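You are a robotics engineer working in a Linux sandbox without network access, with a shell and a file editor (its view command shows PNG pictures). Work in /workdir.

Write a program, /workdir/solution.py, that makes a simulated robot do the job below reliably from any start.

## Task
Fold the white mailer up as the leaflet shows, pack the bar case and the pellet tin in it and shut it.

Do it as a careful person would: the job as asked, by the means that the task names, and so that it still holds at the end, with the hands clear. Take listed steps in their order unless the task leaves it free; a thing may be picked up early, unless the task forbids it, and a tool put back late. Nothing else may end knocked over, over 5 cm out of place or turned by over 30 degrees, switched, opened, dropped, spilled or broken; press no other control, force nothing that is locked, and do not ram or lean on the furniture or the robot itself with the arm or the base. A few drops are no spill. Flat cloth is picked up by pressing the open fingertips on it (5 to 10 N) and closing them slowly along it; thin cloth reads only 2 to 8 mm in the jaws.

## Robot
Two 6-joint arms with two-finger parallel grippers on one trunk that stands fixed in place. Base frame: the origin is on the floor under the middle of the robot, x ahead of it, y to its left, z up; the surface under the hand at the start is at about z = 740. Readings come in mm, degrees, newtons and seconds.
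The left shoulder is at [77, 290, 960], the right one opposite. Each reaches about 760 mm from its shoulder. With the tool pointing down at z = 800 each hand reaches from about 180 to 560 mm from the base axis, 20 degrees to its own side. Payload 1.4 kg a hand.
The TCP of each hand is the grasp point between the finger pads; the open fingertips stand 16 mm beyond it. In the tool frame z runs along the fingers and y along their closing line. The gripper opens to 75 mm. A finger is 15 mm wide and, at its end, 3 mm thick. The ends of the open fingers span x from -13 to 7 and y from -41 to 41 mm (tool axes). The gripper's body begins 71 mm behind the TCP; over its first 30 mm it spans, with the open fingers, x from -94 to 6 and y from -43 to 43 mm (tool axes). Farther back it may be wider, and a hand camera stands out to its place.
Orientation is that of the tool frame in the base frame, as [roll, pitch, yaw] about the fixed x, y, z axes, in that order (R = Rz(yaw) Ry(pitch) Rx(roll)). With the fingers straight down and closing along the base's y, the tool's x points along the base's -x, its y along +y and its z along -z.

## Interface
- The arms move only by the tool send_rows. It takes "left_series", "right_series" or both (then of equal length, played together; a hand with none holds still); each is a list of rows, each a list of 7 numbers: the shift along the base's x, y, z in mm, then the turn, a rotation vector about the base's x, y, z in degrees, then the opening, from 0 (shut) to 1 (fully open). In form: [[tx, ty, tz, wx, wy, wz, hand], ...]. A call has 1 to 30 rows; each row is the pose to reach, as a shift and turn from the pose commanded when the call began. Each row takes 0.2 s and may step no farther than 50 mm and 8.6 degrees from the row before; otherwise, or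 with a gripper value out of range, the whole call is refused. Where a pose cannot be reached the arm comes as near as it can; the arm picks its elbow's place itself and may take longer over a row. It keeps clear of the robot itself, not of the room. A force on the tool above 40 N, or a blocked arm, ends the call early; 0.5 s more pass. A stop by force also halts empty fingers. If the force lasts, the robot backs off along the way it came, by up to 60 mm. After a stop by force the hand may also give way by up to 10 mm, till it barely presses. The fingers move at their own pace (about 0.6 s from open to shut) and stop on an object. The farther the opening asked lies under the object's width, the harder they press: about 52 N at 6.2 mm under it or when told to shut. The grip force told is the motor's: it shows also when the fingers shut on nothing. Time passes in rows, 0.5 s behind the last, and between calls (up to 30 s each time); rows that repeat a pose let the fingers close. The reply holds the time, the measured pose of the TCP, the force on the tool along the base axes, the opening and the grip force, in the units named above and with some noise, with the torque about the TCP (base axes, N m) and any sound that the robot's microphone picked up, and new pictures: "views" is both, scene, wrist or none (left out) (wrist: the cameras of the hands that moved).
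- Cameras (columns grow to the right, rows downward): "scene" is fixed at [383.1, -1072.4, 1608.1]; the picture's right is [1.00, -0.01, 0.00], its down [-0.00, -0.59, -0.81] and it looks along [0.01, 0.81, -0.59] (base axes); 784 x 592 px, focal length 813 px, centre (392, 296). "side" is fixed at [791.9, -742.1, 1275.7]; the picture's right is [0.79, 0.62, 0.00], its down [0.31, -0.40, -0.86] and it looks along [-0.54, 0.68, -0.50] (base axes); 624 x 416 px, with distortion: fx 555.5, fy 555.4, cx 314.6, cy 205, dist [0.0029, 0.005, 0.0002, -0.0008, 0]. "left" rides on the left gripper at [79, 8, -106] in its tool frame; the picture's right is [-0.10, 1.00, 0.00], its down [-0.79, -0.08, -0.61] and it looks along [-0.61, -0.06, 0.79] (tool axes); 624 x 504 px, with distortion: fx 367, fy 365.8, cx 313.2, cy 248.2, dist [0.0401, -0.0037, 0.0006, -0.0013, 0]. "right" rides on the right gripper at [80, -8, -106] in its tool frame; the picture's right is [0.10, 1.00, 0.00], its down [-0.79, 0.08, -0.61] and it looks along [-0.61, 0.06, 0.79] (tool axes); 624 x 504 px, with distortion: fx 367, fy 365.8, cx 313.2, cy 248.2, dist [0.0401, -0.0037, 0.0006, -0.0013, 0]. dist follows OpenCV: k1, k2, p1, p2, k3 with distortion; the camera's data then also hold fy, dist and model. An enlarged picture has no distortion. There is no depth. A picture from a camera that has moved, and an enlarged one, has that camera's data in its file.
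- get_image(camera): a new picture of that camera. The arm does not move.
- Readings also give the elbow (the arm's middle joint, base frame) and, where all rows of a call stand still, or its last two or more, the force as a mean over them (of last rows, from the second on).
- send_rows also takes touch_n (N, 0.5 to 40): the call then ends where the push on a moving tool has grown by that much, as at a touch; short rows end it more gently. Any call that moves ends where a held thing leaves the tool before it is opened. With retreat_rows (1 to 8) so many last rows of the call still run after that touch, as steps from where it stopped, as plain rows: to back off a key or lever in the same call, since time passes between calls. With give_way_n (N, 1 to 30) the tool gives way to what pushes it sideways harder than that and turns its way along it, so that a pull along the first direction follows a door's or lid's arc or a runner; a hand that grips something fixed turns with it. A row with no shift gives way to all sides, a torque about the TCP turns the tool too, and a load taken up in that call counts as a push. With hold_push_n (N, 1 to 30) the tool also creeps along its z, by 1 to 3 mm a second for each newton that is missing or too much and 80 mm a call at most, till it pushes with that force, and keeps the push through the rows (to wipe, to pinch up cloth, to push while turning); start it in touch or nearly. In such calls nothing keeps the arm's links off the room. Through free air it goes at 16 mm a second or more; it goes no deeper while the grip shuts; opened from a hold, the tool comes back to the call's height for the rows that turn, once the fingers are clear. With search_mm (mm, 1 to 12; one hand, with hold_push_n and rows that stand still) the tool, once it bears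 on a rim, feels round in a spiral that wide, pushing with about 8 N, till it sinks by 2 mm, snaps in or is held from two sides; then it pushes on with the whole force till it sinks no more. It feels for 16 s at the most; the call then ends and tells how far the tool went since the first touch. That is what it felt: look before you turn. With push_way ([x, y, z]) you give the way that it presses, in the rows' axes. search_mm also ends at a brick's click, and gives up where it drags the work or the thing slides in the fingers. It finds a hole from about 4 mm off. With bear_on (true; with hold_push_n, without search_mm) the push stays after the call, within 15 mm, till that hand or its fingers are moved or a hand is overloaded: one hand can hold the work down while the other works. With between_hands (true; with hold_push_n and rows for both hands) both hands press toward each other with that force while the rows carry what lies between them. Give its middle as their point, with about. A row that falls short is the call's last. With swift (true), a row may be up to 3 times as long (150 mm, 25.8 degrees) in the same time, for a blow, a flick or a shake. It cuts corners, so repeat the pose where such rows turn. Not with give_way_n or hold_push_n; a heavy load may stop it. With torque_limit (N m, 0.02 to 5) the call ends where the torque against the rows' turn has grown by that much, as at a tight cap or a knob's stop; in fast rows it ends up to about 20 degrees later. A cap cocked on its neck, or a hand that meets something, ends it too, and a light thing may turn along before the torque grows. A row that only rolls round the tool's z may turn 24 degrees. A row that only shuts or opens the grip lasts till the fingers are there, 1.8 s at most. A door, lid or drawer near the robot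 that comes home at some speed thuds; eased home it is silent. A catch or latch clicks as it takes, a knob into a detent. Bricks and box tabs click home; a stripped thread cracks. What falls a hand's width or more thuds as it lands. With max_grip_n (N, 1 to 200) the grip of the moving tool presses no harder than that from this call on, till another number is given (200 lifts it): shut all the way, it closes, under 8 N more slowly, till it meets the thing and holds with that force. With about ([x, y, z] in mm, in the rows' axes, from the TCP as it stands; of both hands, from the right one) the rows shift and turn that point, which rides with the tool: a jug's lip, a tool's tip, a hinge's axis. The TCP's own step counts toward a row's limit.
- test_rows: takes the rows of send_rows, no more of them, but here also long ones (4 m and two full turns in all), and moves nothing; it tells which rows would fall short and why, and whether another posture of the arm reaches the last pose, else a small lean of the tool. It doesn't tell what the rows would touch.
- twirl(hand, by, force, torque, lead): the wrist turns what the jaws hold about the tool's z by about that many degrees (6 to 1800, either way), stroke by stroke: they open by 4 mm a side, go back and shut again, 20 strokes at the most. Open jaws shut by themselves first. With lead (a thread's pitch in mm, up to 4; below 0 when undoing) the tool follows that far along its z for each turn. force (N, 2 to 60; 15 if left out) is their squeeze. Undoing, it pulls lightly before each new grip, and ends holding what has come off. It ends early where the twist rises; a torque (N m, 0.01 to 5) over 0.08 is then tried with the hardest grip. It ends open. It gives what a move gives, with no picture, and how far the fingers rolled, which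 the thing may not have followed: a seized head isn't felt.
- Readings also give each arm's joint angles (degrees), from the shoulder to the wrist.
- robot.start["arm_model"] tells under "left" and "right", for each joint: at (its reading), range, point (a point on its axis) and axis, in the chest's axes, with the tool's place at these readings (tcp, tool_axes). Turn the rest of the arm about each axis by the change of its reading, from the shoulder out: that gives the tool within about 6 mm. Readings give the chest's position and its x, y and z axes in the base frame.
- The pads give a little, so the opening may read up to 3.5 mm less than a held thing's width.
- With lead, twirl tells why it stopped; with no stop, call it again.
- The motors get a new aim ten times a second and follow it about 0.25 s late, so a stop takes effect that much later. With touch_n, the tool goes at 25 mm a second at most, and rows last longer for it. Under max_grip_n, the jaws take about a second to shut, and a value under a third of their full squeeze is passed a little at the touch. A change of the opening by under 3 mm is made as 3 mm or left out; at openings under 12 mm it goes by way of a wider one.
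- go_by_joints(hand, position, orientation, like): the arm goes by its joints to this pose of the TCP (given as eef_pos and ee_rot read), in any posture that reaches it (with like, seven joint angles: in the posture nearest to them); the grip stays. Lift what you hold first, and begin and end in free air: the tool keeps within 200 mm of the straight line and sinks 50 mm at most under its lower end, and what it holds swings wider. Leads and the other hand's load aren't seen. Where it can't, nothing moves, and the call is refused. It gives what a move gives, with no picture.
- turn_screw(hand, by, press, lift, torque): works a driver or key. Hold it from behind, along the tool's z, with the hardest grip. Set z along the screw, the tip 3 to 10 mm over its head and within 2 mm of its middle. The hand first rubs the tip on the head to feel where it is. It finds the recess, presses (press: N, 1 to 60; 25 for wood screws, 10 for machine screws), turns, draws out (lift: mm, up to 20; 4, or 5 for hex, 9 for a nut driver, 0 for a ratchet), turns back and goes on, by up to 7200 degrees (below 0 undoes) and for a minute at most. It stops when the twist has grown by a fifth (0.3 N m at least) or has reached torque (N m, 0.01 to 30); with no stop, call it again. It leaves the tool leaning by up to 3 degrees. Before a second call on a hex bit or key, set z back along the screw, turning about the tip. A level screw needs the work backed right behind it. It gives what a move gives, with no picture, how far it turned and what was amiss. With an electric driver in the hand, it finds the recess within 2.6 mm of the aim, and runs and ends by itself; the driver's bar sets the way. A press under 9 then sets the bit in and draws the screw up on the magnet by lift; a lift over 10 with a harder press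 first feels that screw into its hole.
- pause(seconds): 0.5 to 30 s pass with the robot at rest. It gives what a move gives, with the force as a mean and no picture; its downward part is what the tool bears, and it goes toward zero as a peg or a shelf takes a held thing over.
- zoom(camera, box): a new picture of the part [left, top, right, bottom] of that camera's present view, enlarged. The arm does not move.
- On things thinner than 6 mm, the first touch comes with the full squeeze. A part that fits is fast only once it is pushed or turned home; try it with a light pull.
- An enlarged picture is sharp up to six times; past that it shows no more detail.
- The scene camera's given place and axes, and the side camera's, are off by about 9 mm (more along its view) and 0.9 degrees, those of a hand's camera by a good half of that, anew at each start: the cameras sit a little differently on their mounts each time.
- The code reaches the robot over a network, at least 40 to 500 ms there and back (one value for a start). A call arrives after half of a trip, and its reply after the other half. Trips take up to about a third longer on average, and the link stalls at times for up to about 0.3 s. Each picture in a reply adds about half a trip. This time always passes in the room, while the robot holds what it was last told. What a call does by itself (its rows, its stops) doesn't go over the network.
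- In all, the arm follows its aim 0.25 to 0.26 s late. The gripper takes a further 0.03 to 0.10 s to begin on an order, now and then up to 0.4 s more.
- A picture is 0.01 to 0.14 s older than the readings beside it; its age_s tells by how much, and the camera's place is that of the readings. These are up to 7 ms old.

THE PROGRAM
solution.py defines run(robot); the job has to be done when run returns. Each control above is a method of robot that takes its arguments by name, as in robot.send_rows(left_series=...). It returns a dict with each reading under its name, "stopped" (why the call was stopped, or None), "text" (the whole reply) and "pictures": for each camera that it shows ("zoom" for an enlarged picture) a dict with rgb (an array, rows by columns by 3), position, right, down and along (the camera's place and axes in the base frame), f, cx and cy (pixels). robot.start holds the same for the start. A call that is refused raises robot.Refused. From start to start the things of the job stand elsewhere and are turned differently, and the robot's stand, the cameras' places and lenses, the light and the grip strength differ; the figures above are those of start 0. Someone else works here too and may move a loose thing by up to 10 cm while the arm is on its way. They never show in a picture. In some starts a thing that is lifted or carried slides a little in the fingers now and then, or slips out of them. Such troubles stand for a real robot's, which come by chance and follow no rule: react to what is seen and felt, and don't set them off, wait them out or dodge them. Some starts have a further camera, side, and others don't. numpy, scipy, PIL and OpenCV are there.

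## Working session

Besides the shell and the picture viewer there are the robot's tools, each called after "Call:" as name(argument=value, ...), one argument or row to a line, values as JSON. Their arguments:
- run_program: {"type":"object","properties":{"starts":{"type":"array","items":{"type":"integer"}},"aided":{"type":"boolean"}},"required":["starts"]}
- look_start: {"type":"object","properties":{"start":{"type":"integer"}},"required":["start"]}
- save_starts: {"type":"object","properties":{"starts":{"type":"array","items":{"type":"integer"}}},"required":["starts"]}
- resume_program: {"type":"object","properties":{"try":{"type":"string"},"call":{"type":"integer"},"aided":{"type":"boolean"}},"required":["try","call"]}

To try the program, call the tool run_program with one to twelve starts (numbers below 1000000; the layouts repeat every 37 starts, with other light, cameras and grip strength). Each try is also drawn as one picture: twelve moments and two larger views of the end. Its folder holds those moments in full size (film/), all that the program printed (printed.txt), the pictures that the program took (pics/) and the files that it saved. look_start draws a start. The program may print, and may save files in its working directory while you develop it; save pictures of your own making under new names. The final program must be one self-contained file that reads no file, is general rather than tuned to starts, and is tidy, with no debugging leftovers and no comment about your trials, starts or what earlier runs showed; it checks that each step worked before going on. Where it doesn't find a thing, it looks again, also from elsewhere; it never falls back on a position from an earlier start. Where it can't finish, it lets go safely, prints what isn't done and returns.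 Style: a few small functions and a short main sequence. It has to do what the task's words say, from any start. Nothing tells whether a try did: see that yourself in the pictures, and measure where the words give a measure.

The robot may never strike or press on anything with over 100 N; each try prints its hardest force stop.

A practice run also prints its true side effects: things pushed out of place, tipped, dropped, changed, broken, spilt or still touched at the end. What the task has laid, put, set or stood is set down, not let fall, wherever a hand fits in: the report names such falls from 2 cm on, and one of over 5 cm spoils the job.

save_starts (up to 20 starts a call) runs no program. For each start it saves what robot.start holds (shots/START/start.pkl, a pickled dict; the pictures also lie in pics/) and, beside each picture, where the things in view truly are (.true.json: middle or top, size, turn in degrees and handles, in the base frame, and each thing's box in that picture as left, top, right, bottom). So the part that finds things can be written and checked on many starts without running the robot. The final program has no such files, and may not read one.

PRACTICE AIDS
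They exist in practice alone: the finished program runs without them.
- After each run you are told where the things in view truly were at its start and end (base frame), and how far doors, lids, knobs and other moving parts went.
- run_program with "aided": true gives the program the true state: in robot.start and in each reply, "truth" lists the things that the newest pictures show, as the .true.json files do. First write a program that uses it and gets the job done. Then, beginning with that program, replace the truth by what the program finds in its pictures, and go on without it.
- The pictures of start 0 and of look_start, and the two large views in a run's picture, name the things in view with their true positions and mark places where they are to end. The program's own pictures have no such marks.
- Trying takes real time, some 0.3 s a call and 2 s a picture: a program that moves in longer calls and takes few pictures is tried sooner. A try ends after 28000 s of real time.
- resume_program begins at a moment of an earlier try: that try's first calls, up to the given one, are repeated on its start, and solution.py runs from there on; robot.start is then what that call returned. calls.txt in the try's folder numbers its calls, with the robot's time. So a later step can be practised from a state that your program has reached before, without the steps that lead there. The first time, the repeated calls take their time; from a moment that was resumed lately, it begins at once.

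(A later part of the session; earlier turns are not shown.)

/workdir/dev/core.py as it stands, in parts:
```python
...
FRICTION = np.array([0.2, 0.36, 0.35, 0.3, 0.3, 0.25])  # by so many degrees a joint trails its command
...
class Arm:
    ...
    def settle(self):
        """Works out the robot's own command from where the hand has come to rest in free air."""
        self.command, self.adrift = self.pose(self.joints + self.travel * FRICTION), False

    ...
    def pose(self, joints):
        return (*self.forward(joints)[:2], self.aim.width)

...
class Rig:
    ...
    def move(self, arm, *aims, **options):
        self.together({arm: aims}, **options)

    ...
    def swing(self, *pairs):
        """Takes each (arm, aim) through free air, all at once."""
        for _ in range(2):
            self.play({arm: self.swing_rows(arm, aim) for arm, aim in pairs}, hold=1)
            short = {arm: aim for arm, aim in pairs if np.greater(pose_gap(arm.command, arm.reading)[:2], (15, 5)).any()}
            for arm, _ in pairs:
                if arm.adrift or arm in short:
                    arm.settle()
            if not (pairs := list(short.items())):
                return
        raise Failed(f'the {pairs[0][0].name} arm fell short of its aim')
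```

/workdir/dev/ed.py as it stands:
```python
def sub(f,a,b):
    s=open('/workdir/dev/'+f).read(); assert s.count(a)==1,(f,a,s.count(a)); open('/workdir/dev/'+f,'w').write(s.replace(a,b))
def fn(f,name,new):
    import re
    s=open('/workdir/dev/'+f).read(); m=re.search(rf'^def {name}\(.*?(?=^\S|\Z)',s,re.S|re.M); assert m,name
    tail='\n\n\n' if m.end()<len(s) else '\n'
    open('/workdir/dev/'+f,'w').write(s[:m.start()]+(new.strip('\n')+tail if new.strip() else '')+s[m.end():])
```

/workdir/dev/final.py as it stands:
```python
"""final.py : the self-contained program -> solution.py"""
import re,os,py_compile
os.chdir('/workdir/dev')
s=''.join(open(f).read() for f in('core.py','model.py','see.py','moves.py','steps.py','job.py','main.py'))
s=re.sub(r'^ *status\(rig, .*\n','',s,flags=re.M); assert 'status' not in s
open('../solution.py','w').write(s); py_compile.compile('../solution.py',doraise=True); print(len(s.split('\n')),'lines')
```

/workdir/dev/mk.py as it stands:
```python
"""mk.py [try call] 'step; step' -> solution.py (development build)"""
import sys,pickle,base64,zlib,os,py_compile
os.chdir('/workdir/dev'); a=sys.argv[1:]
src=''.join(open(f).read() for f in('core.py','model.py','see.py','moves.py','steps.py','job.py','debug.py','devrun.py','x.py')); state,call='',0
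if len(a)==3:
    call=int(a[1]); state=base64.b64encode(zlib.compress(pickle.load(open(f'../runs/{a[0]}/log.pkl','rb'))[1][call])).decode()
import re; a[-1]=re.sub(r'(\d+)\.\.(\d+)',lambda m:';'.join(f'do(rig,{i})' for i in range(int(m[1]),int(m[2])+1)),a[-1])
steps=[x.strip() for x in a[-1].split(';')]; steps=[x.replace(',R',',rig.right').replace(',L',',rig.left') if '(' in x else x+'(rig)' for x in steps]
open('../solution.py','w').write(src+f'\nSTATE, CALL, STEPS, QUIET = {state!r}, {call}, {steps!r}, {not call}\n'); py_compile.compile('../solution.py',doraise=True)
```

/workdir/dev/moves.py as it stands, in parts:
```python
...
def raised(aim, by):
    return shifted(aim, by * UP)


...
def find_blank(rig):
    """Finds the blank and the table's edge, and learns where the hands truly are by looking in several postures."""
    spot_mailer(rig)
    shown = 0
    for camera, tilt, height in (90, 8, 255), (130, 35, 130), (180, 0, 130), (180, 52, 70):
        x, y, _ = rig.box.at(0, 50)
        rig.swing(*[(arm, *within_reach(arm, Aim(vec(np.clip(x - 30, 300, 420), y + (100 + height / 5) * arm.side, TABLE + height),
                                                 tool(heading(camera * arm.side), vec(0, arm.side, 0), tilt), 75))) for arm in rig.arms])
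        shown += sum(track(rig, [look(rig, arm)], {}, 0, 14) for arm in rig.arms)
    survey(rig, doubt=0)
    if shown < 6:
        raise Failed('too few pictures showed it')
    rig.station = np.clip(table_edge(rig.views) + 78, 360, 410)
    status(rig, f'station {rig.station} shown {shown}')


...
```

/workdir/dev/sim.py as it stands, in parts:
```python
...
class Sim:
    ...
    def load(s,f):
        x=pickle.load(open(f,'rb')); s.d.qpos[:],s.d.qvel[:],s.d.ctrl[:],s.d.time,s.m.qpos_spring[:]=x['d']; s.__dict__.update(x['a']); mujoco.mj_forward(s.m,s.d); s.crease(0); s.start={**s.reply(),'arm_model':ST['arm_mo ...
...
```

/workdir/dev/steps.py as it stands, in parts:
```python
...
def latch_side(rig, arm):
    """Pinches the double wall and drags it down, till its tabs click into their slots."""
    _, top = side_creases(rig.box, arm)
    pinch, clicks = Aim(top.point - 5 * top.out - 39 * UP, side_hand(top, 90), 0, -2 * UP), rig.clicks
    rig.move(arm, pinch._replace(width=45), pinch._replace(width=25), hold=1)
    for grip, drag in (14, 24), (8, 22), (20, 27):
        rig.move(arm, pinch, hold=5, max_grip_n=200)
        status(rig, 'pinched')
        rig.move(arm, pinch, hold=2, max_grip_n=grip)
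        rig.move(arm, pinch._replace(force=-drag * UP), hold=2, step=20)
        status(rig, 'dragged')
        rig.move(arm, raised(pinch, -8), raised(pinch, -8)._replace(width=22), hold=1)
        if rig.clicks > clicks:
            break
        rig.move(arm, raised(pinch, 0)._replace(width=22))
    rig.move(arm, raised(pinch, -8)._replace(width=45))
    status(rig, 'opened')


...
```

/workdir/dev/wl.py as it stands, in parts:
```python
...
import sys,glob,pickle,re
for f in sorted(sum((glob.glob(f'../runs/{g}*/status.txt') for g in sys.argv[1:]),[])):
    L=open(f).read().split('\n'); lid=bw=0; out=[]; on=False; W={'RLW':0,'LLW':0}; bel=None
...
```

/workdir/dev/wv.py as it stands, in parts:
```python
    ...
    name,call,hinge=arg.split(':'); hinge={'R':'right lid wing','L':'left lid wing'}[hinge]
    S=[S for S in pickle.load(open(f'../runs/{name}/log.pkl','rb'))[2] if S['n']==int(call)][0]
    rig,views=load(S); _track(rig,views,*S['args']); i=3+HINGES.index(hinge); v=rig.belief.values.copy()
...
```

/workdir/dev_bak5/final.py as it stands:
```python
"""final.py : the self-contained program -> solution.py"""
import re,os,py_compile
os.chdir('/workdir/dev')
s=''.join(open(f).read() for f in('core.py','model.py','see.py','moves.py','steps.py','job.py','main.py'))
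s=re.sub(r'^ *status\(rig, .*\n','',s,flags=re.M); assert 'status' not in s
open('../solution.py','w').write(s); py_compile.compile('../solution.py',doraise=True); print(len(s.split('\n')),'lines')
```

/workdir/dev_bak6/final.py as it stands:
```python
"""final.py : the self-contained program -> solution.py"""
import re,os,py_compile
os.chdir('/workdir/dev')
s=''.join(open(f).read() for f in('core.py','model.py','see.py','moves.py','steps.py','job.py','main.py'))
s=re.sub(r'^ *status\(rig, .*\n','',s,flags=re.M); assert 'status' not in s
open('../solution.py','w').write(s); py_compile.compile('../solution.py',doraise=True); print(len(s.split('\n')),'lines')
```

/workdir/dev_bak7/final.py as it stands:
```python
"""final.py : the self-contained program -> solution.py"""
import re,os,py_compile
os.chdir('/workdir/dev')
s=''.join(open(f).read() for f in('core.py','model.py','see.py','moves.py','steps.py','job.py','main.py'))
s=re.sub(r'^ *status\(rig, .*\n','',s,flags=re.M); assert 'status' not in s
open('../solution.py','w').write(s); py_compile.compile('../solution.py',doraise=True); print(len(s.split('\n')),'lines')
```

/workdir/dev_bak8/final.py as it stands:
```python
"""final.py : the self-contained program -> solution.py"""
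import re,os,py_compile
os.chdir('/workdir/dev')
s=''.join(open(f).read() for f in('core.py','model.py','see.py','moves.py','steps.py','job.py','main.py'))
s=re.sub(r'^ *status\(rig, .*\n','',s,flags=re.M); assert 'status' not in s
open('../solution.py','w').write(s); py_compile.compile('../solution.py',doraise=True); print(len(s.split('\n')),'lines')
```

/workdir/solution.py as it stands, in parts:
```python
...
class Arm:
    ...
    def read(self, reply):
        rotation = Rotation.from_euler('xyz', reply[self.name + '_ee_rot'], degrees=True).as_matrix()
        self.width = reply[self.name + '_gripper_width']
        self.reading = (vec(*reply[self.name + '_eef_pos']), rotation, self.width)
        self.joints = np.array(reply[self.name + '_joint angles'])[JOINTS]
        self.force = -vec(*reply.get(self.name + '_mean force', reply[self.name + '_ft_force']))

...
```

View /workdir/runs/044_start189/film.png

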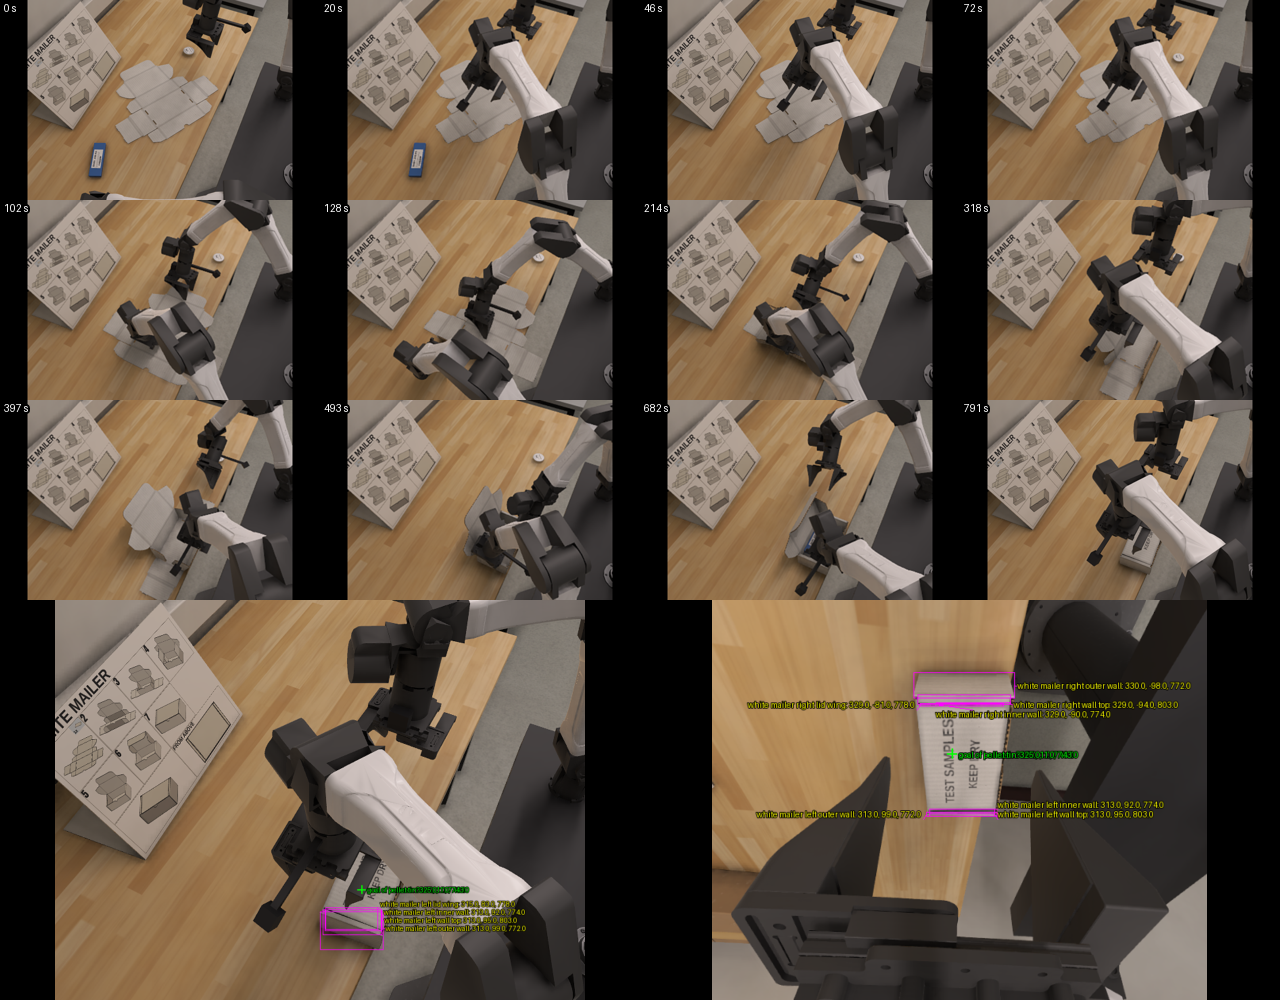

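```bash
cd /workdir/dev; cat > ce6.py <<'E'
import pickle,glob,sys,re,numpy as np
for f in sorted(sum((glob.glob(f'../runs/{g}*/log.pkl') for g in sys.argv[1:]),[])):
    log=pickle.load(open(f,'rb'))[0]
    for n,k,r,i in log:
        t=r.get('text','')
        if 'out of reach' in t and n=='send_rows':
            l=[x for x in t.split('\n') if 'out of reach' in x][0]
            side='left' if 'left hand out' in l else 'right'
            print(f[8:20],i,l[:230],np.round(r[side+'_joint angles']),np.round(r[side+'_eef_pos']))
E
python3 ce6.py 044 | cut -c1-340; grep -c dragged ../runs/04[34]*/status.txt ../runs/036*/status.txt | tr '\n' ' ' | sed 's#../runs/##g; s#/status.txt##g'; python3 - <<'E'
import pickle
log=pickle.load(open('/workdir/runs/044_start189/log.pkl','rb'))[0]
print(log[0][2]['arm_model']['left']['range'])
for n,k,r,i in log:
    if r.get('stopped'): print(i,n,{a:(b if not isinstance(b,list) else [[round(x,1) for x in row] for row in b]) for a,b in k.items()},r['text'][:900])
E
```

```text
044_start189 166 right hand out of reach, approached as far as the arm can: row 3 (row 3: the arm would meet the robot's body; short by 10.0 mm and 2.0 degrees) [ 39.  26.   0. 124.  18. 103.  38.] [ 322. -102.  772.]
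044_start189 193 left hand out of reach, approached as far as the arm can: row 3 (row 3: the arm would meet the robot's body; short by 17.0 mm and 3.0 degrees) [ 40.  24.   0. 125.  16. 102.  35.] [322.  96. 776.]
044_start189 204 left hand out of reach, approached as far as the arm can: row 12 (row 12: joint 4 at its end (1 is at the shoulder); short by 5.0 mm and 2.0 degrees) [ 26.  21.   0.  68.  87.  77. -64.] [ 379.  148. 1022.]
044_start190 182 left hand out of reach, approached as far as the arm can: row 4 (row 4: the arm would meet the robot's body; short by 4.0 mm and 1.0 degrees) [ 38.  25.   0. 125.  12. 102.  35.] [341.  96. 777.]
044_start194 176 left hand out of reach, approached as far as the arm can: row 4 (row 4: the arm would meet the robot's body; short by 5.0 mm and 1.0 degrees) [ 37.  27.   0. 123.  17. 101.  36.] [334. 101. 771.]
043_start148:2 043_start151:2 043_start164:2 043_start166:2 043_start167:3 043_start171:2 043_start172:2 043_start174:4 043_start178:2 043_start180:2 044_start186:2 044_start187:2 044_start189:4 044_start190:2 044_start192:2 044_start193:2 044_start194:2 044_start196:2 036_start10:2 036_start13:2 036_start21:2 036_start28:3 036_start29:2 036_start31:3 036_start34:2 036_start35:2 036_start36:2 036_start6:0 [[-148.0, 173.0], [-88.0, 118.0], [0.0, 0.0], [2.0, 175.0], [-88.0, 88.0], [2.0, 178.0], [-118.0, 118.0]]
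83 send_rows {'left_series': [[-0.2, 0.1, -29.9, 0.0, -0.0, 0.0, 0.0], [-0.4, 0.2, -59.9, 0.0, -0.0, 0.0, 0.0], [-0.5, 0.3, -74.8, 0.0, -0.0, 0.0, 0.0], [-0.5, 0.3, -81.8, 0.0, -0.0, 0.0, 0.0], [-0.6, 0.3, -86.8, 0.0, -0.0, 0.0, 0.0], [-0.6, 0.3, -89.8, 0.0, -0.0, 0.0, 0.0], [-9.4, 13.6, -110.7, 3.7, 1.2, -0.3, 0.0], [-19.1, 27.6, -130.3, 7.4, 2.5, -0.7, 0.0]], 'right_series': [[-0.4, 0.1, -19.9, -0.0, 0.0, 0.0, 0.0], [-0.7, 0.2, -39.9, -0.0, 0.0, 0.0, 0.0], [2.3, -0.7, -54.1, -0.2, -0.6, 0.0, 0.0], [2.7, -0.8, -61.0, -0.2, -0.7, 0.0, 0.0], [2.6, -0.8, -66.0, -0.2, -0.7, 0.0, 0.0], [2.6, -0.8, -69.0, -0.2, -0.7, 0.0, 0.0], [2.6, -0.8, -69.0, -0.2, -0.7, 0.0, 0.0], [2.6, -0.8, -69.0, -0.2, -0.7, 0.0, 0.0]]} clock: 181.5
left_eef_pos: [400.2, 53.9, 760.4]
left_ee_rot: [-164.1, -0.1, 176.0]
left_ft_force: [-1.3, 0.4, -0.3]
left_torque: [-0.01, -0.02, -0.01]
left_gripper_width: 0.0
left_grip_force: 0.1
left_joint angles: [27.7, 49.0, 0.0, 88.3, 36.3, 75.4, 24.5]
left_elbow: [253.9, 197.9, 1132.8]
right_eef_pos: [398.7, -273.1, 760.6]
right_ee_rot: [121.6, -5.0, 179.1]
right_ft_force: [-0.2, 0.9, 0.5]
right_torque: [-0.01, 0.0, 0.0]
right_gripper_width: 0.0
right_grip_force: 44.4
right_joint angles: [-16.6, 62.7, 0.0, 84.1, 60.9, 36.2, -27.1]
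right_elbow: [303.8, -373.0, 1081.2]
left joints allow a turn about the tool's z of: [150.0, -90.0]
right joints allow a turn about the tool's z of: [150.0, -90.0]
chest position: [-0.1, 0.2, 960.3]
chest axes: [[1.0, 0.0, 0.0], [0.0, 1.0, 0.0], [0.0, 0.0, 1.0]]
stops so far: 1, the hardest at 40 N
stopped in row 8 (left hand): the force on the tool passed
```

```bash
cd /workdir/runs; for d in 036_* 043_* 044_*; do echo -n "$d $(grep -o 'station [0-9.]*' $d/status.txt) "; awk '/do\(rig,8\)/{on=1} on&&/^under/&&!a{match($0,/box [0-9]+/); printf "%s ", substr($0,RSTART,RLENGTH); match($0,/at[0-9]+/); printf "%s ", substr($0,RSTART,RLENGTH); a=1}' $d/status.txt; echo -n "drags $(grep -c dragged $d/status.txt): "; awk '/^==/{printf "%d ", $2-p; p=$2}' $d/status.txt; echo; done
```

```text
036_start10 station 360 box 358 at345 drags 2: 16 14 14 11 24 19 9 12 12 28 21 28 8 18 10 15 15 17 
036_start13 station 360 box 357 at350 drags 2: 16 14 14 11 24 19 9 12 12 28 21 17 8 18 10 15 15 17 
036_start21 station 360 box 353 at345 drags 2: 16 14 14 11 24 20 9 12 12 28 21 17 8 34 10 15 15 17 
036_start28 station 360 box 362 at362 drags 3: 16 14 14 11 24 20 9 12 12 28 27 17 8 18 10 15 15 17 
036_start29 station 360  at349 drags 2: 16 14 14 11 24 18 9 12 12 28 21 17 8 18 10 15 15 17 
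036_start31 station 360 box 359 at343 drags 3: 16 14 14 11 24 19 9 12 12 28 26 17 8 18 10 15 15 17 
036_start34 station 360 box 358 at363 drags 2: 16 14 14 11 24 19 9 12 12 28 22 37 8 18 10 15 15 17 
036_start35 station 360 box 360 at359 drags 2: 16 14 14 11 24 20 9 12 12 28 21 17 8 18 10 15 15 17 
036_start36 station 360 box 360 at362 drags 2: 16 22 14 11 24 20 9 12 12 28 21 17 8 18 10 15 15 17 
036_start6 station 360 drags 0: 16 15 14 11 24 
043_start148 station 360 box 358 at355 drags 2: 16 15 14 11 24 22 9 12 12 28 21 18 8 18 10 31 15 17 
043_start151 station 360 box 358 at344 drags 2: 16 22 14 11 24 22 9 12 12 28 21 18 8 18 10 15 15 52 
043_start164 station 360 box 359 at350 drags 2: 16 14 14 11 24 21 9 12 12 28 21 17 8 18 10 15 15 17 
043_start166 station 360 box 350 at339 drags 2: 16 14 14 11 24 21 9 12 12 28 21 18 8 18 10 30 36 32 
043_start167 station 360 box 358 at347 drags 3: 16 14 14 11 24 22 9 12 12 28 26 17 8 18 10 15 15 17 
043_start171 station 360 box 356 at356 drags 2: 16 14 14 11 24 22 9 12 12 28 21 17 8 44 10 30 15 17 
043_start172 station 360 box 357 at359 drags 2: 16 14 14 11 24 21 9 12 12 28 22 17 8 18 10 30 15 17 
043_start174 station 360 box 352 at349 drags 4: 16 14 14 11 46 21 9 12 12 33 27 25 8 18 10 69 15 17 
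043_start178 station 386 box 383 at381 drags 2: 16 14 19 11 24 22 9 12 12 28 22 17 8 18 10 30 15 17 
043_start180 station 360 box 360 at367 drags 2: 16 14 14 11 24 22 9 12 12 28 22 17 8 18 10 30 15 17 
044_start186 station 360 box 360 at359 drags 2: 16 14 14 11 24 21 9 12 12 28 22 17 8 18 10 16 16 17 
044_start187 station 360 box 357 at351 drags 2: 16 14 14 11 24 22 9 12 12 28 21 17 8 18 10 16 16 17 
044_start189 station 360 box 347 at330 drags 4: 16 14 16 11 24 32 9 12 12 34 27 25 8 18 10 16 16 17 
044_start190 station 360 box 356 at355 drags 2: 16 14 22 11 24 21 9 12 12 28 21 17 8 18 10 16 16 17 
044_start192 station 360 box 360 at364 drags 2: 16 14 14 11 24 22 9 12 12 28 22 17 8 18 10 16 16 17 
044_start193 station 406 box 403 at387 drags 2: 16 14 14 22 24 22 9 12 12 28 21 17 8 18 10 16 16 17 
044_start194 station 360 box 359 at348 drags 2: 16 15 14 11 24 22 9 12 12 28 21 18 8 18 10 16 16 17 
044_start196 station 360 box 356 at357 drags 2: 16 14 14 11 24 22 9 12 12 28 21 17 8 18 10 16 16 17 
```

```bash
cd /workdir && rm -rf dev_bak9 && cp -r dev dev_bak9 && cd dev && python3 - <<'E'
from ed import *
sub('core.py','''        """Works out the robot's own command from where the hand has come to rest in free air."""
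        self.command, self.adrift = self.pose(self.joints + self.travel * FRICTION), False''','''        """Works out the robot's own command, if that is adrift, from where the hand has come to rest in free air."""
        if self.adrift:
            self.command, self.adrift = self.pose(self.joints + self.travel * FRICTION), False''')
sub('core.py','''                if arm.adrift or arm in short:
                    arm.settle()
''','''                arm.adrift |= arm in short
                arm.settle()
''')
sub('steps.py','''        rig.move(arm, raised(pinch, -8), raised(pinch, -8)._replace(width=22), hold=1)
        if rig.clicks''','''        rig.move(arm, raised(pinch, -8), raised(pinch, -8)._replace(width=22), hold=1)
        arm.settle()
        if rig.clicks''')
sub('moves.py','78, 360, 410)','78, 368, 410)')
E
python3 mk.py 044_start189 146 '9..10'
```

```text
(no output)
```

Call:
resume_program(
  try="044_start189",
  call=146,
  aided=true,
)

```text
start 189: the program ran to its end; ended at 512 s after 59 calls; force stops 1, the hardest at 40 N; side effects: none; picture: runs/045_start189/film.png
truly, at the start (base frame, mm): white mailer middle [445.0, -133.0, 741.0], turned -118.0 degrees; bar case middle [571.0, 193.0, 748.0], turned -64.0 degrees; white mailer inside top [449.0, -134.0, 743.0], turned -118.0 degrees; pellet tin middle [498.0, -456.0, 748.0], turned 138.0 degrees; white mailer right inner wall middle [352.0, -305.0, 741.0], turned to 0.0 degrees (shut 90.0, open 0.0); white mailer right wall top middle [368.0, -276.0, 741.0], turned to 0.0 degrees (shut 90.0, open 0.0); white mailer right outer wall middle [384.0, -246.0, 741.0], turned to -0.0 degrees (shut 90.0, open 0.0); white mailer right back ear middle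 [462.0, -276.0, 741.0], turned to 0.0 degrees (shut 90.0, open 0.0); white mailer right front ear middle [316.0, -198.0, 741.0], turned to -0.0 degrees (shut 90.0, open 0.0); white mailer right lid wing middle [541.0, -308.0, 741.0], turned to 0.0 degrees (shut 90.0, open 0.0); white mailer back wall middle [520.0, -173.0, 741.0], turned to -0.0 degrees (shut 90.0, open 0.0); white mailer front wall middle [371.0, -93.0, 741.0], turned to 0.0 degrees (shut 90.0, open 0.0); white mailer lid middle [592.0, -212.0, 741.0], turned to -0.0 degrees (shut 90.0, open 0.0); white mailer tuck flap middle [662.0, -249.0, 741.0], turned to -0.0 degrees (shut 90.0, open 0.0); white mailer left back ear middle [574.0, -67.0, 741.0], turned to 0.0 degrees (shut 90.0, open 0.0); white mailer left outer wall middle [506.0, -19.0, 741.0], turned to -0.0 degrees (shut 90.0, open 0.0)
truly, at the end (base frame, mm): white mailer middle [332.0, 1.0, 741.0], turned -90.0 degrees; bar case middle [382.0, 470.0, 748.0], turned -25.0 degrees; white mailer inside top [336.0, 1.0, 743.0], turned -90.0 degrees; pellet tin middle [357.0, -477.0, 748.0], turned 127.0 degrees; white mailer right lid wing middle [404.0, -108.0, 853.0], turned to 1.4 degrees (shut 90.0, open 0.0); white mailer left lid wing middle [403.0, 111.0, 853.0], turned to 0.0 degrees (shut 90.0, open 0.0); white mailer tuck flap middle [429.0, 1.0, 927.0], turned to -1.3 degrees (shut 90.0, open 0.0); white mailer right wall top middle [333.0, -94.0, 803.0], turned to 80.6 degrees (shut 90.0, open 0.0); white mailer lid middle [404.0, 1.0, 852.0], turned to -17.5 degrees (shut 90.0, open 0.0); white mailer left wall top middle [332.0, 96.0, 803.0], turned to 80.4 degrees (shut 90.0, open 0.0); white mailer right inner wall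 middle [333.0, -91.0, 774.0], turned to 98.6 degrees (shut 90.0, open 0.0); white mailer right outer wall middle [333.0, -98.0, 772.0], turned to 89.6 degrees (shut 90.0, open 0.0); white mailer right back ear middle [363.0, -94.0, 771.0], turned to 89.5 degrees (shut 90.0, open 0.0); white mailer left outer wall middle [332.0, 99.0, 772.0], turned to 89.6 degrees (shut 90.0, open 0.0); white mailer left inner wall middle [332.0, 92.0, 774.0], turned to 98.8 degrees (shut 90.0, open 0.0); white mailer right front ear middle [302.0, -95.0, 771.0], turned to 89.5 degrees (shut 90.0, open 0.0)
truly, parts that move: white mailer right inner wall turns from 90 (shut) to 0 (open) degrees: 0 at the start, 0 to 110.7 on the way, 98.6 at the end; white mailer right wall top turns from 90 (shut) to 0 (open) degrees: 0 at the start, -0.1 to 99 on the way, 80.6 at the end; white mailer right outer wall turns from 90 (shut) to 0 (open) degrees: -0 at the start, -0.1 to 90.4 on the way, 89.6 at the end; white mailer right back ear turns from 90 (shut) to 0 (open) degrees: 0 at the start, -45.7 to 164.6 on the way, 89.5 at the end; white mailer right front ear turns from 90 (shut) to 0 (open) degrees: -0 at the start, -30 to 171.9 on the way, 89.5 at the end; white mailer right lid wing turns from 90 (shut) to 0 (open) degrees: 0 at the start, -1.1 to 6.2 on the way, 1.4 at the end; white mailer back wall turns from 90 (shut) to 0 (open) degrees: -0 at the start, -0.2 to 151.2 on the way, 89.1 at the end; white mailer front wall turns from 90 (shut) to 0 (open) degrees: 0 at the start, 0 to 147.5 on the way, 89 at the end
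under: box 347,6,270 FW74 BW68 lid-23 RFE91 RBE86 LFE89 LBE85 | at331,1,-90 RIW2 LFE89 FW86 RWT3 LBE85 ROW4 BW70 RFE89 RBE84 lid-22 | L -40,-62,29 e -8,-6,-3 F 1,0,-14 w2 | R 216,-16,2 e 6,-1,-3 F -2,-0,-0
righted: at331,2,-90 tilt5 RIW1 FW91 RWT1 ROW11 LOW1 BW92 lid-13 RLW6 | R 102,63,110 e 2,-3,1 F -1,-2,-0
under: at332,2,-90 tilt0 RIW2 FW86 RWT2 ROW13 BW88 lid-16 RLW2 | R 205,-17,9 e 2,-2,-1 F -0,-2,-0
up: RIW6 RWT7 ROW82 BW87 RBE88 | R 105,-18,108 e -0,-3,2 F -0,-1,1
over: RIW45 RWT99 ROW90 RBE90 | R 64,-7,36 e -2,-2,1 F -0,0,-2 w32
pinched: RIW111 RWT69 | R 93,-6,24 e -0,-1,0 F 1,0,-4 w8
dragged: RIW104 RWT76 | R 95,-7,22 e 1,-2,-1 F 1,0,-14 w9
pinched: RIW103 RWT78 | R 91,4,30 e -2,9,7 F -1,-0,-3 w9
  ~ heard: click, click
dragged: RIW100 RWT81 BW88 | R 94,-0,19 e 1,5,-5 F 1,-2,-13 w9
opened: at332,1,-90 RIW99 FW87 | R 90,3,19 e -3,8,4 F 0,-0,-0 w45
astray ['FW', 'RFE'] 366 362: FW88 RLW1
seen: box 345,5,271 FW88 BW89 lid-19 RFE91 RBE85 ROW87 RWT79 RIW86 LFE89 LBE85 |
== 179 do(rig,9)
under: box 345,7,271 FW88 BW89 lid-19 RFE91 RBE85 ROW87 RWT79 RIW86 LFE89 LBE85 | at332,-1,-90 LOW7 LWT4 LIW4 | L -203,-15,4 e -2,0,-1 F 1,-1,0 | R 40,-56,33 e -2,0,1 F -1,1,-13 w2
up: FW89 LBE88 LOW78 LWT7 LIW6 | L -103,-14,108 e 2,1,2 F 1,-1,0
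over: at332,-2,-90 FW88 LOW88 LWT98 LIW41 | L -58,-5,38 e 9,-0,3 F 1,1,-3 w32
pinched: at332,0,-90 LBE90 LOW90 LWT69 LIW111 | L -88,-4,25 e 6,1,1 F -3,0,-6 w9
dragged: LWT73 LIW107 | L -88,-5,23 e 5,-0,-0 F -2,0,-14 w9
pinched: at333,1,-90 LWT76 LIW104 | L -87,3,29 e 6,8,6 F -1,-0,-1 w9
  ~ heard: click, click
dragged: LWT80 LIW100 | L -89,1,25 e 4,6,2 F -2,0,-11 w10
opened: FW89 LIW99 | L -93,-3,13 e -0,2,-3 F 0,0,0 w45
astray ['BW', 'FW', 'LFE', 'lid'] 313 319: box 344,7,271 FW88 BW89 lid-19 RFE91 RBE85 ROW87 RWT79 RIW86 LFE89 LBE85 | at332,1,-90 BW89 lid-18 | R 131,22,257 e -5,6,2 F -0,0,-0
seen: box 344,4,271 FW89 BW90 lid-19 RFE91 RBE85 ROW86 RWT78 RIW86 LFE89 LBE84 LOW84 LWT72 LIW85 | | R 128,22,257 e -5,6,2 F -0,0,-0
== 205 do(rig,10)
```

```bash
cd /workdir/dev && python3 final.py && cd .. && awk 'length>140{print FILENAME": "FNR": "length}' solution.py; grep -n -i -E 'status|debug|truth|open\(|pickle|trial|start [0-9]' solution.py; python3 -m pyflakes solution.py 2>&1 | head; python3 - <<'E'
import ast,re
s=open('/workdir/solution.py').read(); t=ast.parse(s)
names=[n.name for n in ast.walk(t) if isinstance(n,(ast.FunctionDef,ast.ClassDef))]+[x.id for n in t.body if isinstance(n,ast.Assign) for tg in n.targets for x in ast.walk(tg) if isinstance(x,ast.Name)]
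print([n for n in names if len(re.findall(r'\b'+n+r'\b',s))<2])
print(sorted(((n.end_lineno-n.lineno+1,n.name) for n in ast.walk(t) if isinstance(n,ast.FunctionDef)),reverse=True)[:8])
E
cp solution.py final_v2.py; md5sum solution.py
```

```text
1578 lines
1497:def while_open(step):
1545:    in_reach = while_open(Step('bring the box back within reach', face_box, (), {}, faced(35, 8)))
python3.13: No module named pyflakes
['run']
[(26, 'track'), (20, 'panel_table'), (18, 'tuck_in'), (18, 'pick_up'), (18, 'fold_tuck'), (18, 'fetch'), (18, 'edges'), (18, 'carry_box')]
0d1e7eea7125ab4a18e37bff5a4f1b5c  solution.py
```

Call:
run_program(
  starts=[228,234,236,237,239,242,244,247,249,255],
  aided=false,
)

```text
start 228: the program ran to its end; ended at 734 s after 286 calls; force stops 0; side effects: none; picture: runs/046_start228/film.png
truly, at the start (base frame, mm): white mailer middle [381.0, -90.0, 741.0], turned -152.0 degrees; bar case middle [241.0, 170.0, 748.0], turned 152.0 degrees; white mailer inside top [383.0, -93.0, 743.0], turned -152.0 degrees; pellet tin middle [352.0, -415.0, 748.0], turned 158.0 degrees; white mailer front wall middle [342.0, -15.0, 741.0], turned to 0.0 degrees (shut 90.0, open 0.0); white mailer right front ear middle [237.0, -72.0, 741.0], turned to -0.0 degrees (shut 90.0, open 0.0); white mailer right back ear middle [316.0, -219.0, 741.0], turned to 0.0 degrees (shut 90.0, open 0.0); white mailer right outer wall middle [267.0, -150.0, 741.0], turned to -0.0 degrees (shut 90.0, open 0.0); white mailer right lid wing middle [364.0, -289.0, 741.0], turned to 0.0 degrees (shut 90.0, open 0.0); white mailer right wall top middle [238.0, -166.0, 741.0], turned to 0.0 degrees (shut 90.0, open 0.0); white mailer left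 front ear middle [447.0, 40.0, 741.0], turned to -0.0 degrees (shut 90.0, open 0.0); white mailer back wall middle [421.0, -164.0, 741.0], turned to -0.0 degrees (shut 90.0, open 0.0); white mailer right inner wall middle [208.0, -182.0, 741.0], turned to 0.0 degrees (shut 90.0, open 0.0); white mailer lid middle [460.0, -237.0, 741.0], turned to -0.0 degrees (shut 90.0, open 0.0); white mailer left outer wall middle [495.0, -29.0, 741.0], turned to -0.0 degrees (shut 90.0, open 0.0); white mailer tuck flap middle [497.0, -307.0, 741.0], turned to -0.0 degrees (shut 90.0, open 0.0)
truly, at the end (base frame, mm): white mailer middle [349.0, 22.0, 741.0], turned -80.0 degrees; bar case middle [378.0, 30.0, 751.0], turned 100.0 degrees; white mailer inside top [352.0, 23.0, 743.0], turned -80.0 degrees; pellet tin middle [332.0, 17.0, 751.0], turned -167.0 degrees; white mailer right wall top middle [364.0, -72.0, 803.0], turned to 81.9 degrees (shut 90.0, open 0.0); white mailer left wall top middle [333.0, 116.0, 803.0], turned to 81.6 degrees (shut 90.0, open 0.0); white mailer right lid wing middle [363.0, -59.0, 778.0], turned to 101.7 degrees (shut 90.0, open 0.0); white mailer right outer wall middle [365.0, -75.0, 772.0], turned to 89.6 degrees (shut 90.0, open 0.0); white mailer right inner wall middle [364.0, -68.0, 773.0], turned to 97.3 degrees (shut 90.0, open 0.0); white mailer left lid wing middle [336.0, 103.0, 778.0], turned to 101.8 degrees (shut 90.0, open 0.0); white mailer left outer wall middle [332.0, 119.0, 772.0], turned to 89.6 degrees (shut 90.0, open 0.0); white mailer left inner wall middle [333.0, 112.0, 774.0], turned to 97.6 degrees (shut 90.0, open 0.0); white mailer left back ear middle [362.0, 121.0, 770.0], turned to 89.5 degrees (shut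 90.0, open 0.0); white mailer right front ear middle [334.0, -77.0, 771.0], turned to 89.5 degrees (shut 90.0, open 0.0); white mailer right back ear middle [394.0, -67.0, 770.0], turned to 89.5 degrees (shut 90.0, open 0.0); white mailer left front ear middle [303.0, 111.0, 771.0], turned to 89.5 degrees (shut 90.0, open 0.0)
truly, parts that move: white mailer front wall turns from 90 (shut) to 0 (open) degrees: 0 at the start, 0 to 148.4 on the way, 89.3 at the end; white mailer right front ear turns from 90 (shut) to 0 (open) degrees: -0 at the start, -34.1 to 172 on the way, 89.5 at the end; white mailer right back ear turns from 90 (shut) to 0 (open) degrees: 0 at the start, -35.9 to 170.7 on the way, 89.5 at the end; white mailer right outer wall turns from 90 (shut) to 0 (open) degrees: -0 at the start, -0.1 to 90.4 on the way, 89.6 at the end; white mailer right lid wing turns from 90 (shut) to 0 (open) degrees: 0 at the start, -2.9 to 172 on the way, 101.7 at the end; white mailer right wall top turns from 90 (shut) to 0 (open) degrees: 0 at the start, 0 to 99 on the way, 81.9 at the end; white mailer left front ear turns from 90 (shut) to 0 (open) degrees: -0 at the start, -34.1 to 170.3 on the way, 89.5 at the end; white mailer back wall turns from 90 (shut) to 0 (open) degrees: -0 at the start, -0.2 to 148.8 on the way, 91.1 at the end
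The mailer is folded, packed and shut.

start 234: the program ran to its end; ended at 701 s after 286 calls; force stops 1, the hardest at 40 N; side effects: none; picture: runs/046_start234/film.png
truly, at the start (base frame, mm): white mailer middle [402.0, -111.0, 741.0], turned -140.0 degrees; bar case middle [490.0, 208.0, 748.0], turned 85.0 degrees; white mailer inside top [405.0, -114.0, 743.0], turned -140.0 degrees; pellet tin middle [456.0, -500.0, 748.0], turned 46.0 degrees; white mailer right outer wall middle [303.0, -194.0, 741.0], turned to -0.0 degrees (shut 90.0, open 0.0); white mailer right wall top middle [277.0, -215.0, 741.0], turned to 0.0 degrees (shut 90.0, open 0.0); white mailer right back ear middle [364.0, -251.0, 741.0], turned to 0.0 degrees (shut 90.0, open 0.0); white mailer right inner wall middle [251.0, -237.0, 741.0], turned to 0.0 degrees (shut 90.0, open 0.0); white mailer right front ear middle [258.0, -123.0, 741.0], turned to -0.0 degrees (shut 90.0, open 0.0); white mailer right lid wing middle [425.0, -310.0, 741.0], turned to 0.0 degrees (shut 90.0, open 0.0); white mailer back wall middle [456.0, -176.0, 741.0], turned to -0.0 degrees (shut 90.0, open 0.0); white mailer lid middle [509.0, -240.0, 741.0], turned to -0.0 degrees (shut 90.0, open 0.0); white mailer front wall middle [348.0, -47.0, 741.0], turned to 0.0 degrees (shut 90.0, open 0.0); white mailer tuck flap middle [560.0, -301.0, 741.0], turned to -0.0 degrees (shut 90.0, open 0.0); white mailer left back ear middle [546.0, -99.0, 741.0], turned to 0.0 degrees (shut 90.0, open 0.0); white mailer left outer wall middle [501.0, -29.0, 741.0], turned to -0.0 degrees (shut 90.0, open 0.0)
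truly, at the end (base frame, mm): white mailer middle [353.0, 13.0, 741.0], turned -87.0 degrees; bar case middle [384.0, 11.0, 751.0], turned 93.0 degrees; white mailer inside top [357.0, 14.0, 743.0], turned -87.0 degrees; pellet tin middle [336.0, 14.0, 751.0], turned 77.0 degrees; white mailer right wall top middle [358.0, -82.0, 803.0], turned to 82.0 degrees (shut 90.0, open 0.0); white mailer left wall top middle [349.0, 109.0, 803.0], turned to 81.7 degrees (shut 90.0, open 0.0); white mailer right lid wing middle [358.0, -69.0, 778.0], turned to 101.6 degrees (shut 90.0, open 0.0); white mailer right outer wall middle [358.0, -85.0, 772.0], turned to 89.6 degrees (shut 90.0, open 0.0); white mailer right inner wall middle [357.0, -78.0, 773.0], turned to 97.2 degrees (shut 90.0, open 0.0); white mailer left lid wing middle [351.0, 96.0, 778.0], turned to 101.6 degrees (shut 90.0, open 0.0); white mailer right back ear middle [387.0, -80.0, 770.0], turned to 89.5 degrees (shut 90.0, open 0.0); white mailer left outer wall middle [349.0, 112.0, 772.0], turned to 89.6 degrees (shut 90.0, open 0.0); white mailer left inner wall middle [349.0, 105.0, 774.0], turned to 97.6 degrees (shut 90.0, open 0.0); white mailer left back ear middle [379.0, 110.0, 770.0], turned to 89.5 degrees (shut 90.0, open 0.0); white mailer left front ear middle [318.0, 107.0, 771.0], turned to 89.5 degrees (shut 90.0, open 0.0); white mailer lid middle [354.0, 13.0, 800.0], turned to 91.5 degrees (shut 90.0, open 0.0)
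truly, parts that move: white mailer right outer wall turns from 90 (shut) to 0 (open) degrees: -0 at the start, -0.1 to 90.4 on the way, 89.6 at the end; white mailer right wall top turns from 90 (shut) to 0 (open) degrees: 0 at the start, 0 to 98.1 on the way, 82 at the end; white mailer right back ear turns from 90 (shut) to 0 (open) degrees: 0 at the start, -28.4 to 168.4 on the way, 89.5 at the end; white mailer right inner wall turns from 90 (shut) to 0 (open) degrees: 0 at the start, 0 to 107.7 on the way, 97.2 at the end; white mailer right front ear turns from 90 (shut) to 0 (open) degrees: -0 at the start, -29.5 to 172 on the way, 89.5 at the end; white mailer right lid wing turns from 90 (shut) to 0 (open) degrees: 0 at the start, -0.8 to 172 on the way, 101.6 at the end; white mailer back wall turns from 90 (shut) to 0 (open) degrees: -0 at the start, -0.2 to 147.1 on the way, 91 at the end; white mailer lid turns from 90 (shut) to 0 (open) degrees: -0 at the start, -51.8 to 91.5 on the way, 91.5 at the end
The mailer is folded, packed and shut.

start 236: the program ran to its end; ended at 755 s after 290 calls; force stops 0; side effects: none; picture: runs/046_start236/film.png
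truly, at the start (base frame, mm): white mailer middle [428.0, 92.0, 741.0], turned -49.0 degrees; bar case middle [429.0, 391.0, 748.0], turned -119.0 degrees; white mailer inside top [431.0, 95.0, 743.0], turned -49.0 degrees; pellet tin middle [350.0, -211.0, 748.0], turned -96.0 degrees; white mailer left wall top middle [322.0, 216.0, 741.0], turned to 0.0 degrees (shut 90.0, open 0.0); white mailer left outer wall middle [344.0, 190.0, 741.0], turned to -0.0 degrees (shut 90.0, open 0.0); white mailer left inner wall middle [300.0, 241.0, 741.0], turned to 0.0 degrees (shut 90.0, open 0.0); white mailer left back ear middle [413.0, 236.0, 741.0], turned to 0.0 degrees (shut 90.0, open 0.0); white mailer left front ear middle [287.0, 128.0, 741.0], turned to -0.0 degrees (shut 90.0, open 0.0); white mailer right front ear middle [442.0, -52.0, 741.0], turned to -0.0 degrees (shut 90.0, open 0.0); white mailer front wall middle [364.0, 37.0, 741.0], turned to 0.0 degrees (shut 90.0, open 0.0); white mailer left lid wing middle [484.0, 284.0, 741.0], turned to 0.0 degrees (shut 90.0, open 0.0); white mailer back wall middle [492.0, 147.0, 741.0], turned to -0.0 degrees (shut 90.0, open 0.0); white mailer right outer wall middle [512.0, -6.0, 741.0], turned to -0.0 degrees (shut 90.0, open 0.0); white mailer right wall top middle [534.0, -31.0, 741.0], turned to 0.0 degrees (shut 90.0, open 0.0); white mailer lid middle [555.0, 201.0, 741.0], turned to -0.0 degrees (shut 90.0, open 0.0)
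truly, at the end (base frame, mm): white mailer middle [343.0, 14.0, 741.0], turned -76.0 degrees; bar case middle [374.0, 17.0, 751.0], turned 104.0 degrees; white mailer inside top [347.0, 15.0, 743.0], turned -76.0 degrees; pellet tin middle [327.0, 9.0, 751.0], turned -103.0 degrees; white mailer right wall top middle [366.0, -79.0, 803.0], turned to 82.5 degrees (shut 90.0, open 0.0); white mailer left wall top middle [321.0, 106.0, 803.0], turned to 80.9 degrees (shut 90.0, open 0.0); white mailer right lid wing middle [364.0, -66.0, 778.0], turned to 102.0 degrees (shut 90.0, open 0.0); white mailer right outer wall middle [366.0, -82.0, 772.0], turned to 89.6 degrees (shut 90.0, open 0.0); white mailer right inner wall middle [365.0, -75.0, 773.0], turned to 96.8 degrees (shut 90.0, open 0.0); white mailer right front ear middle [336.0, -86.0, 771.0], turned to 89.5 degrees (shut 90.0, open 0.0); white mailer left lid wing middle [325.0, 94.0, 778.0], turned to 102.0 degrees (shut 90.0, open 0.0); white mailer left back ear middle [350.0, 113.0, 770.0], turned to 89.5 degrees (shut 90.0, open 0.0); white mailer left outer wall middle [320.0, 110.0, 772.0], turned to 89.6 degrees (shut 90.0, open 0.0); white mailer left inner wall middle [322.0, 103.0, 774.0], turned to 98.4 degrees (shut 90.0, open 0.0); white mailer right back ear middle [395.0, -72.0, 770.0], turned to 89.5 degrees (shut 90.0, open 0.0); white mailer lid middle [344.0, 14.0, 800.0], turned to 91.5 degrees (shut 90.0, open 0.0)
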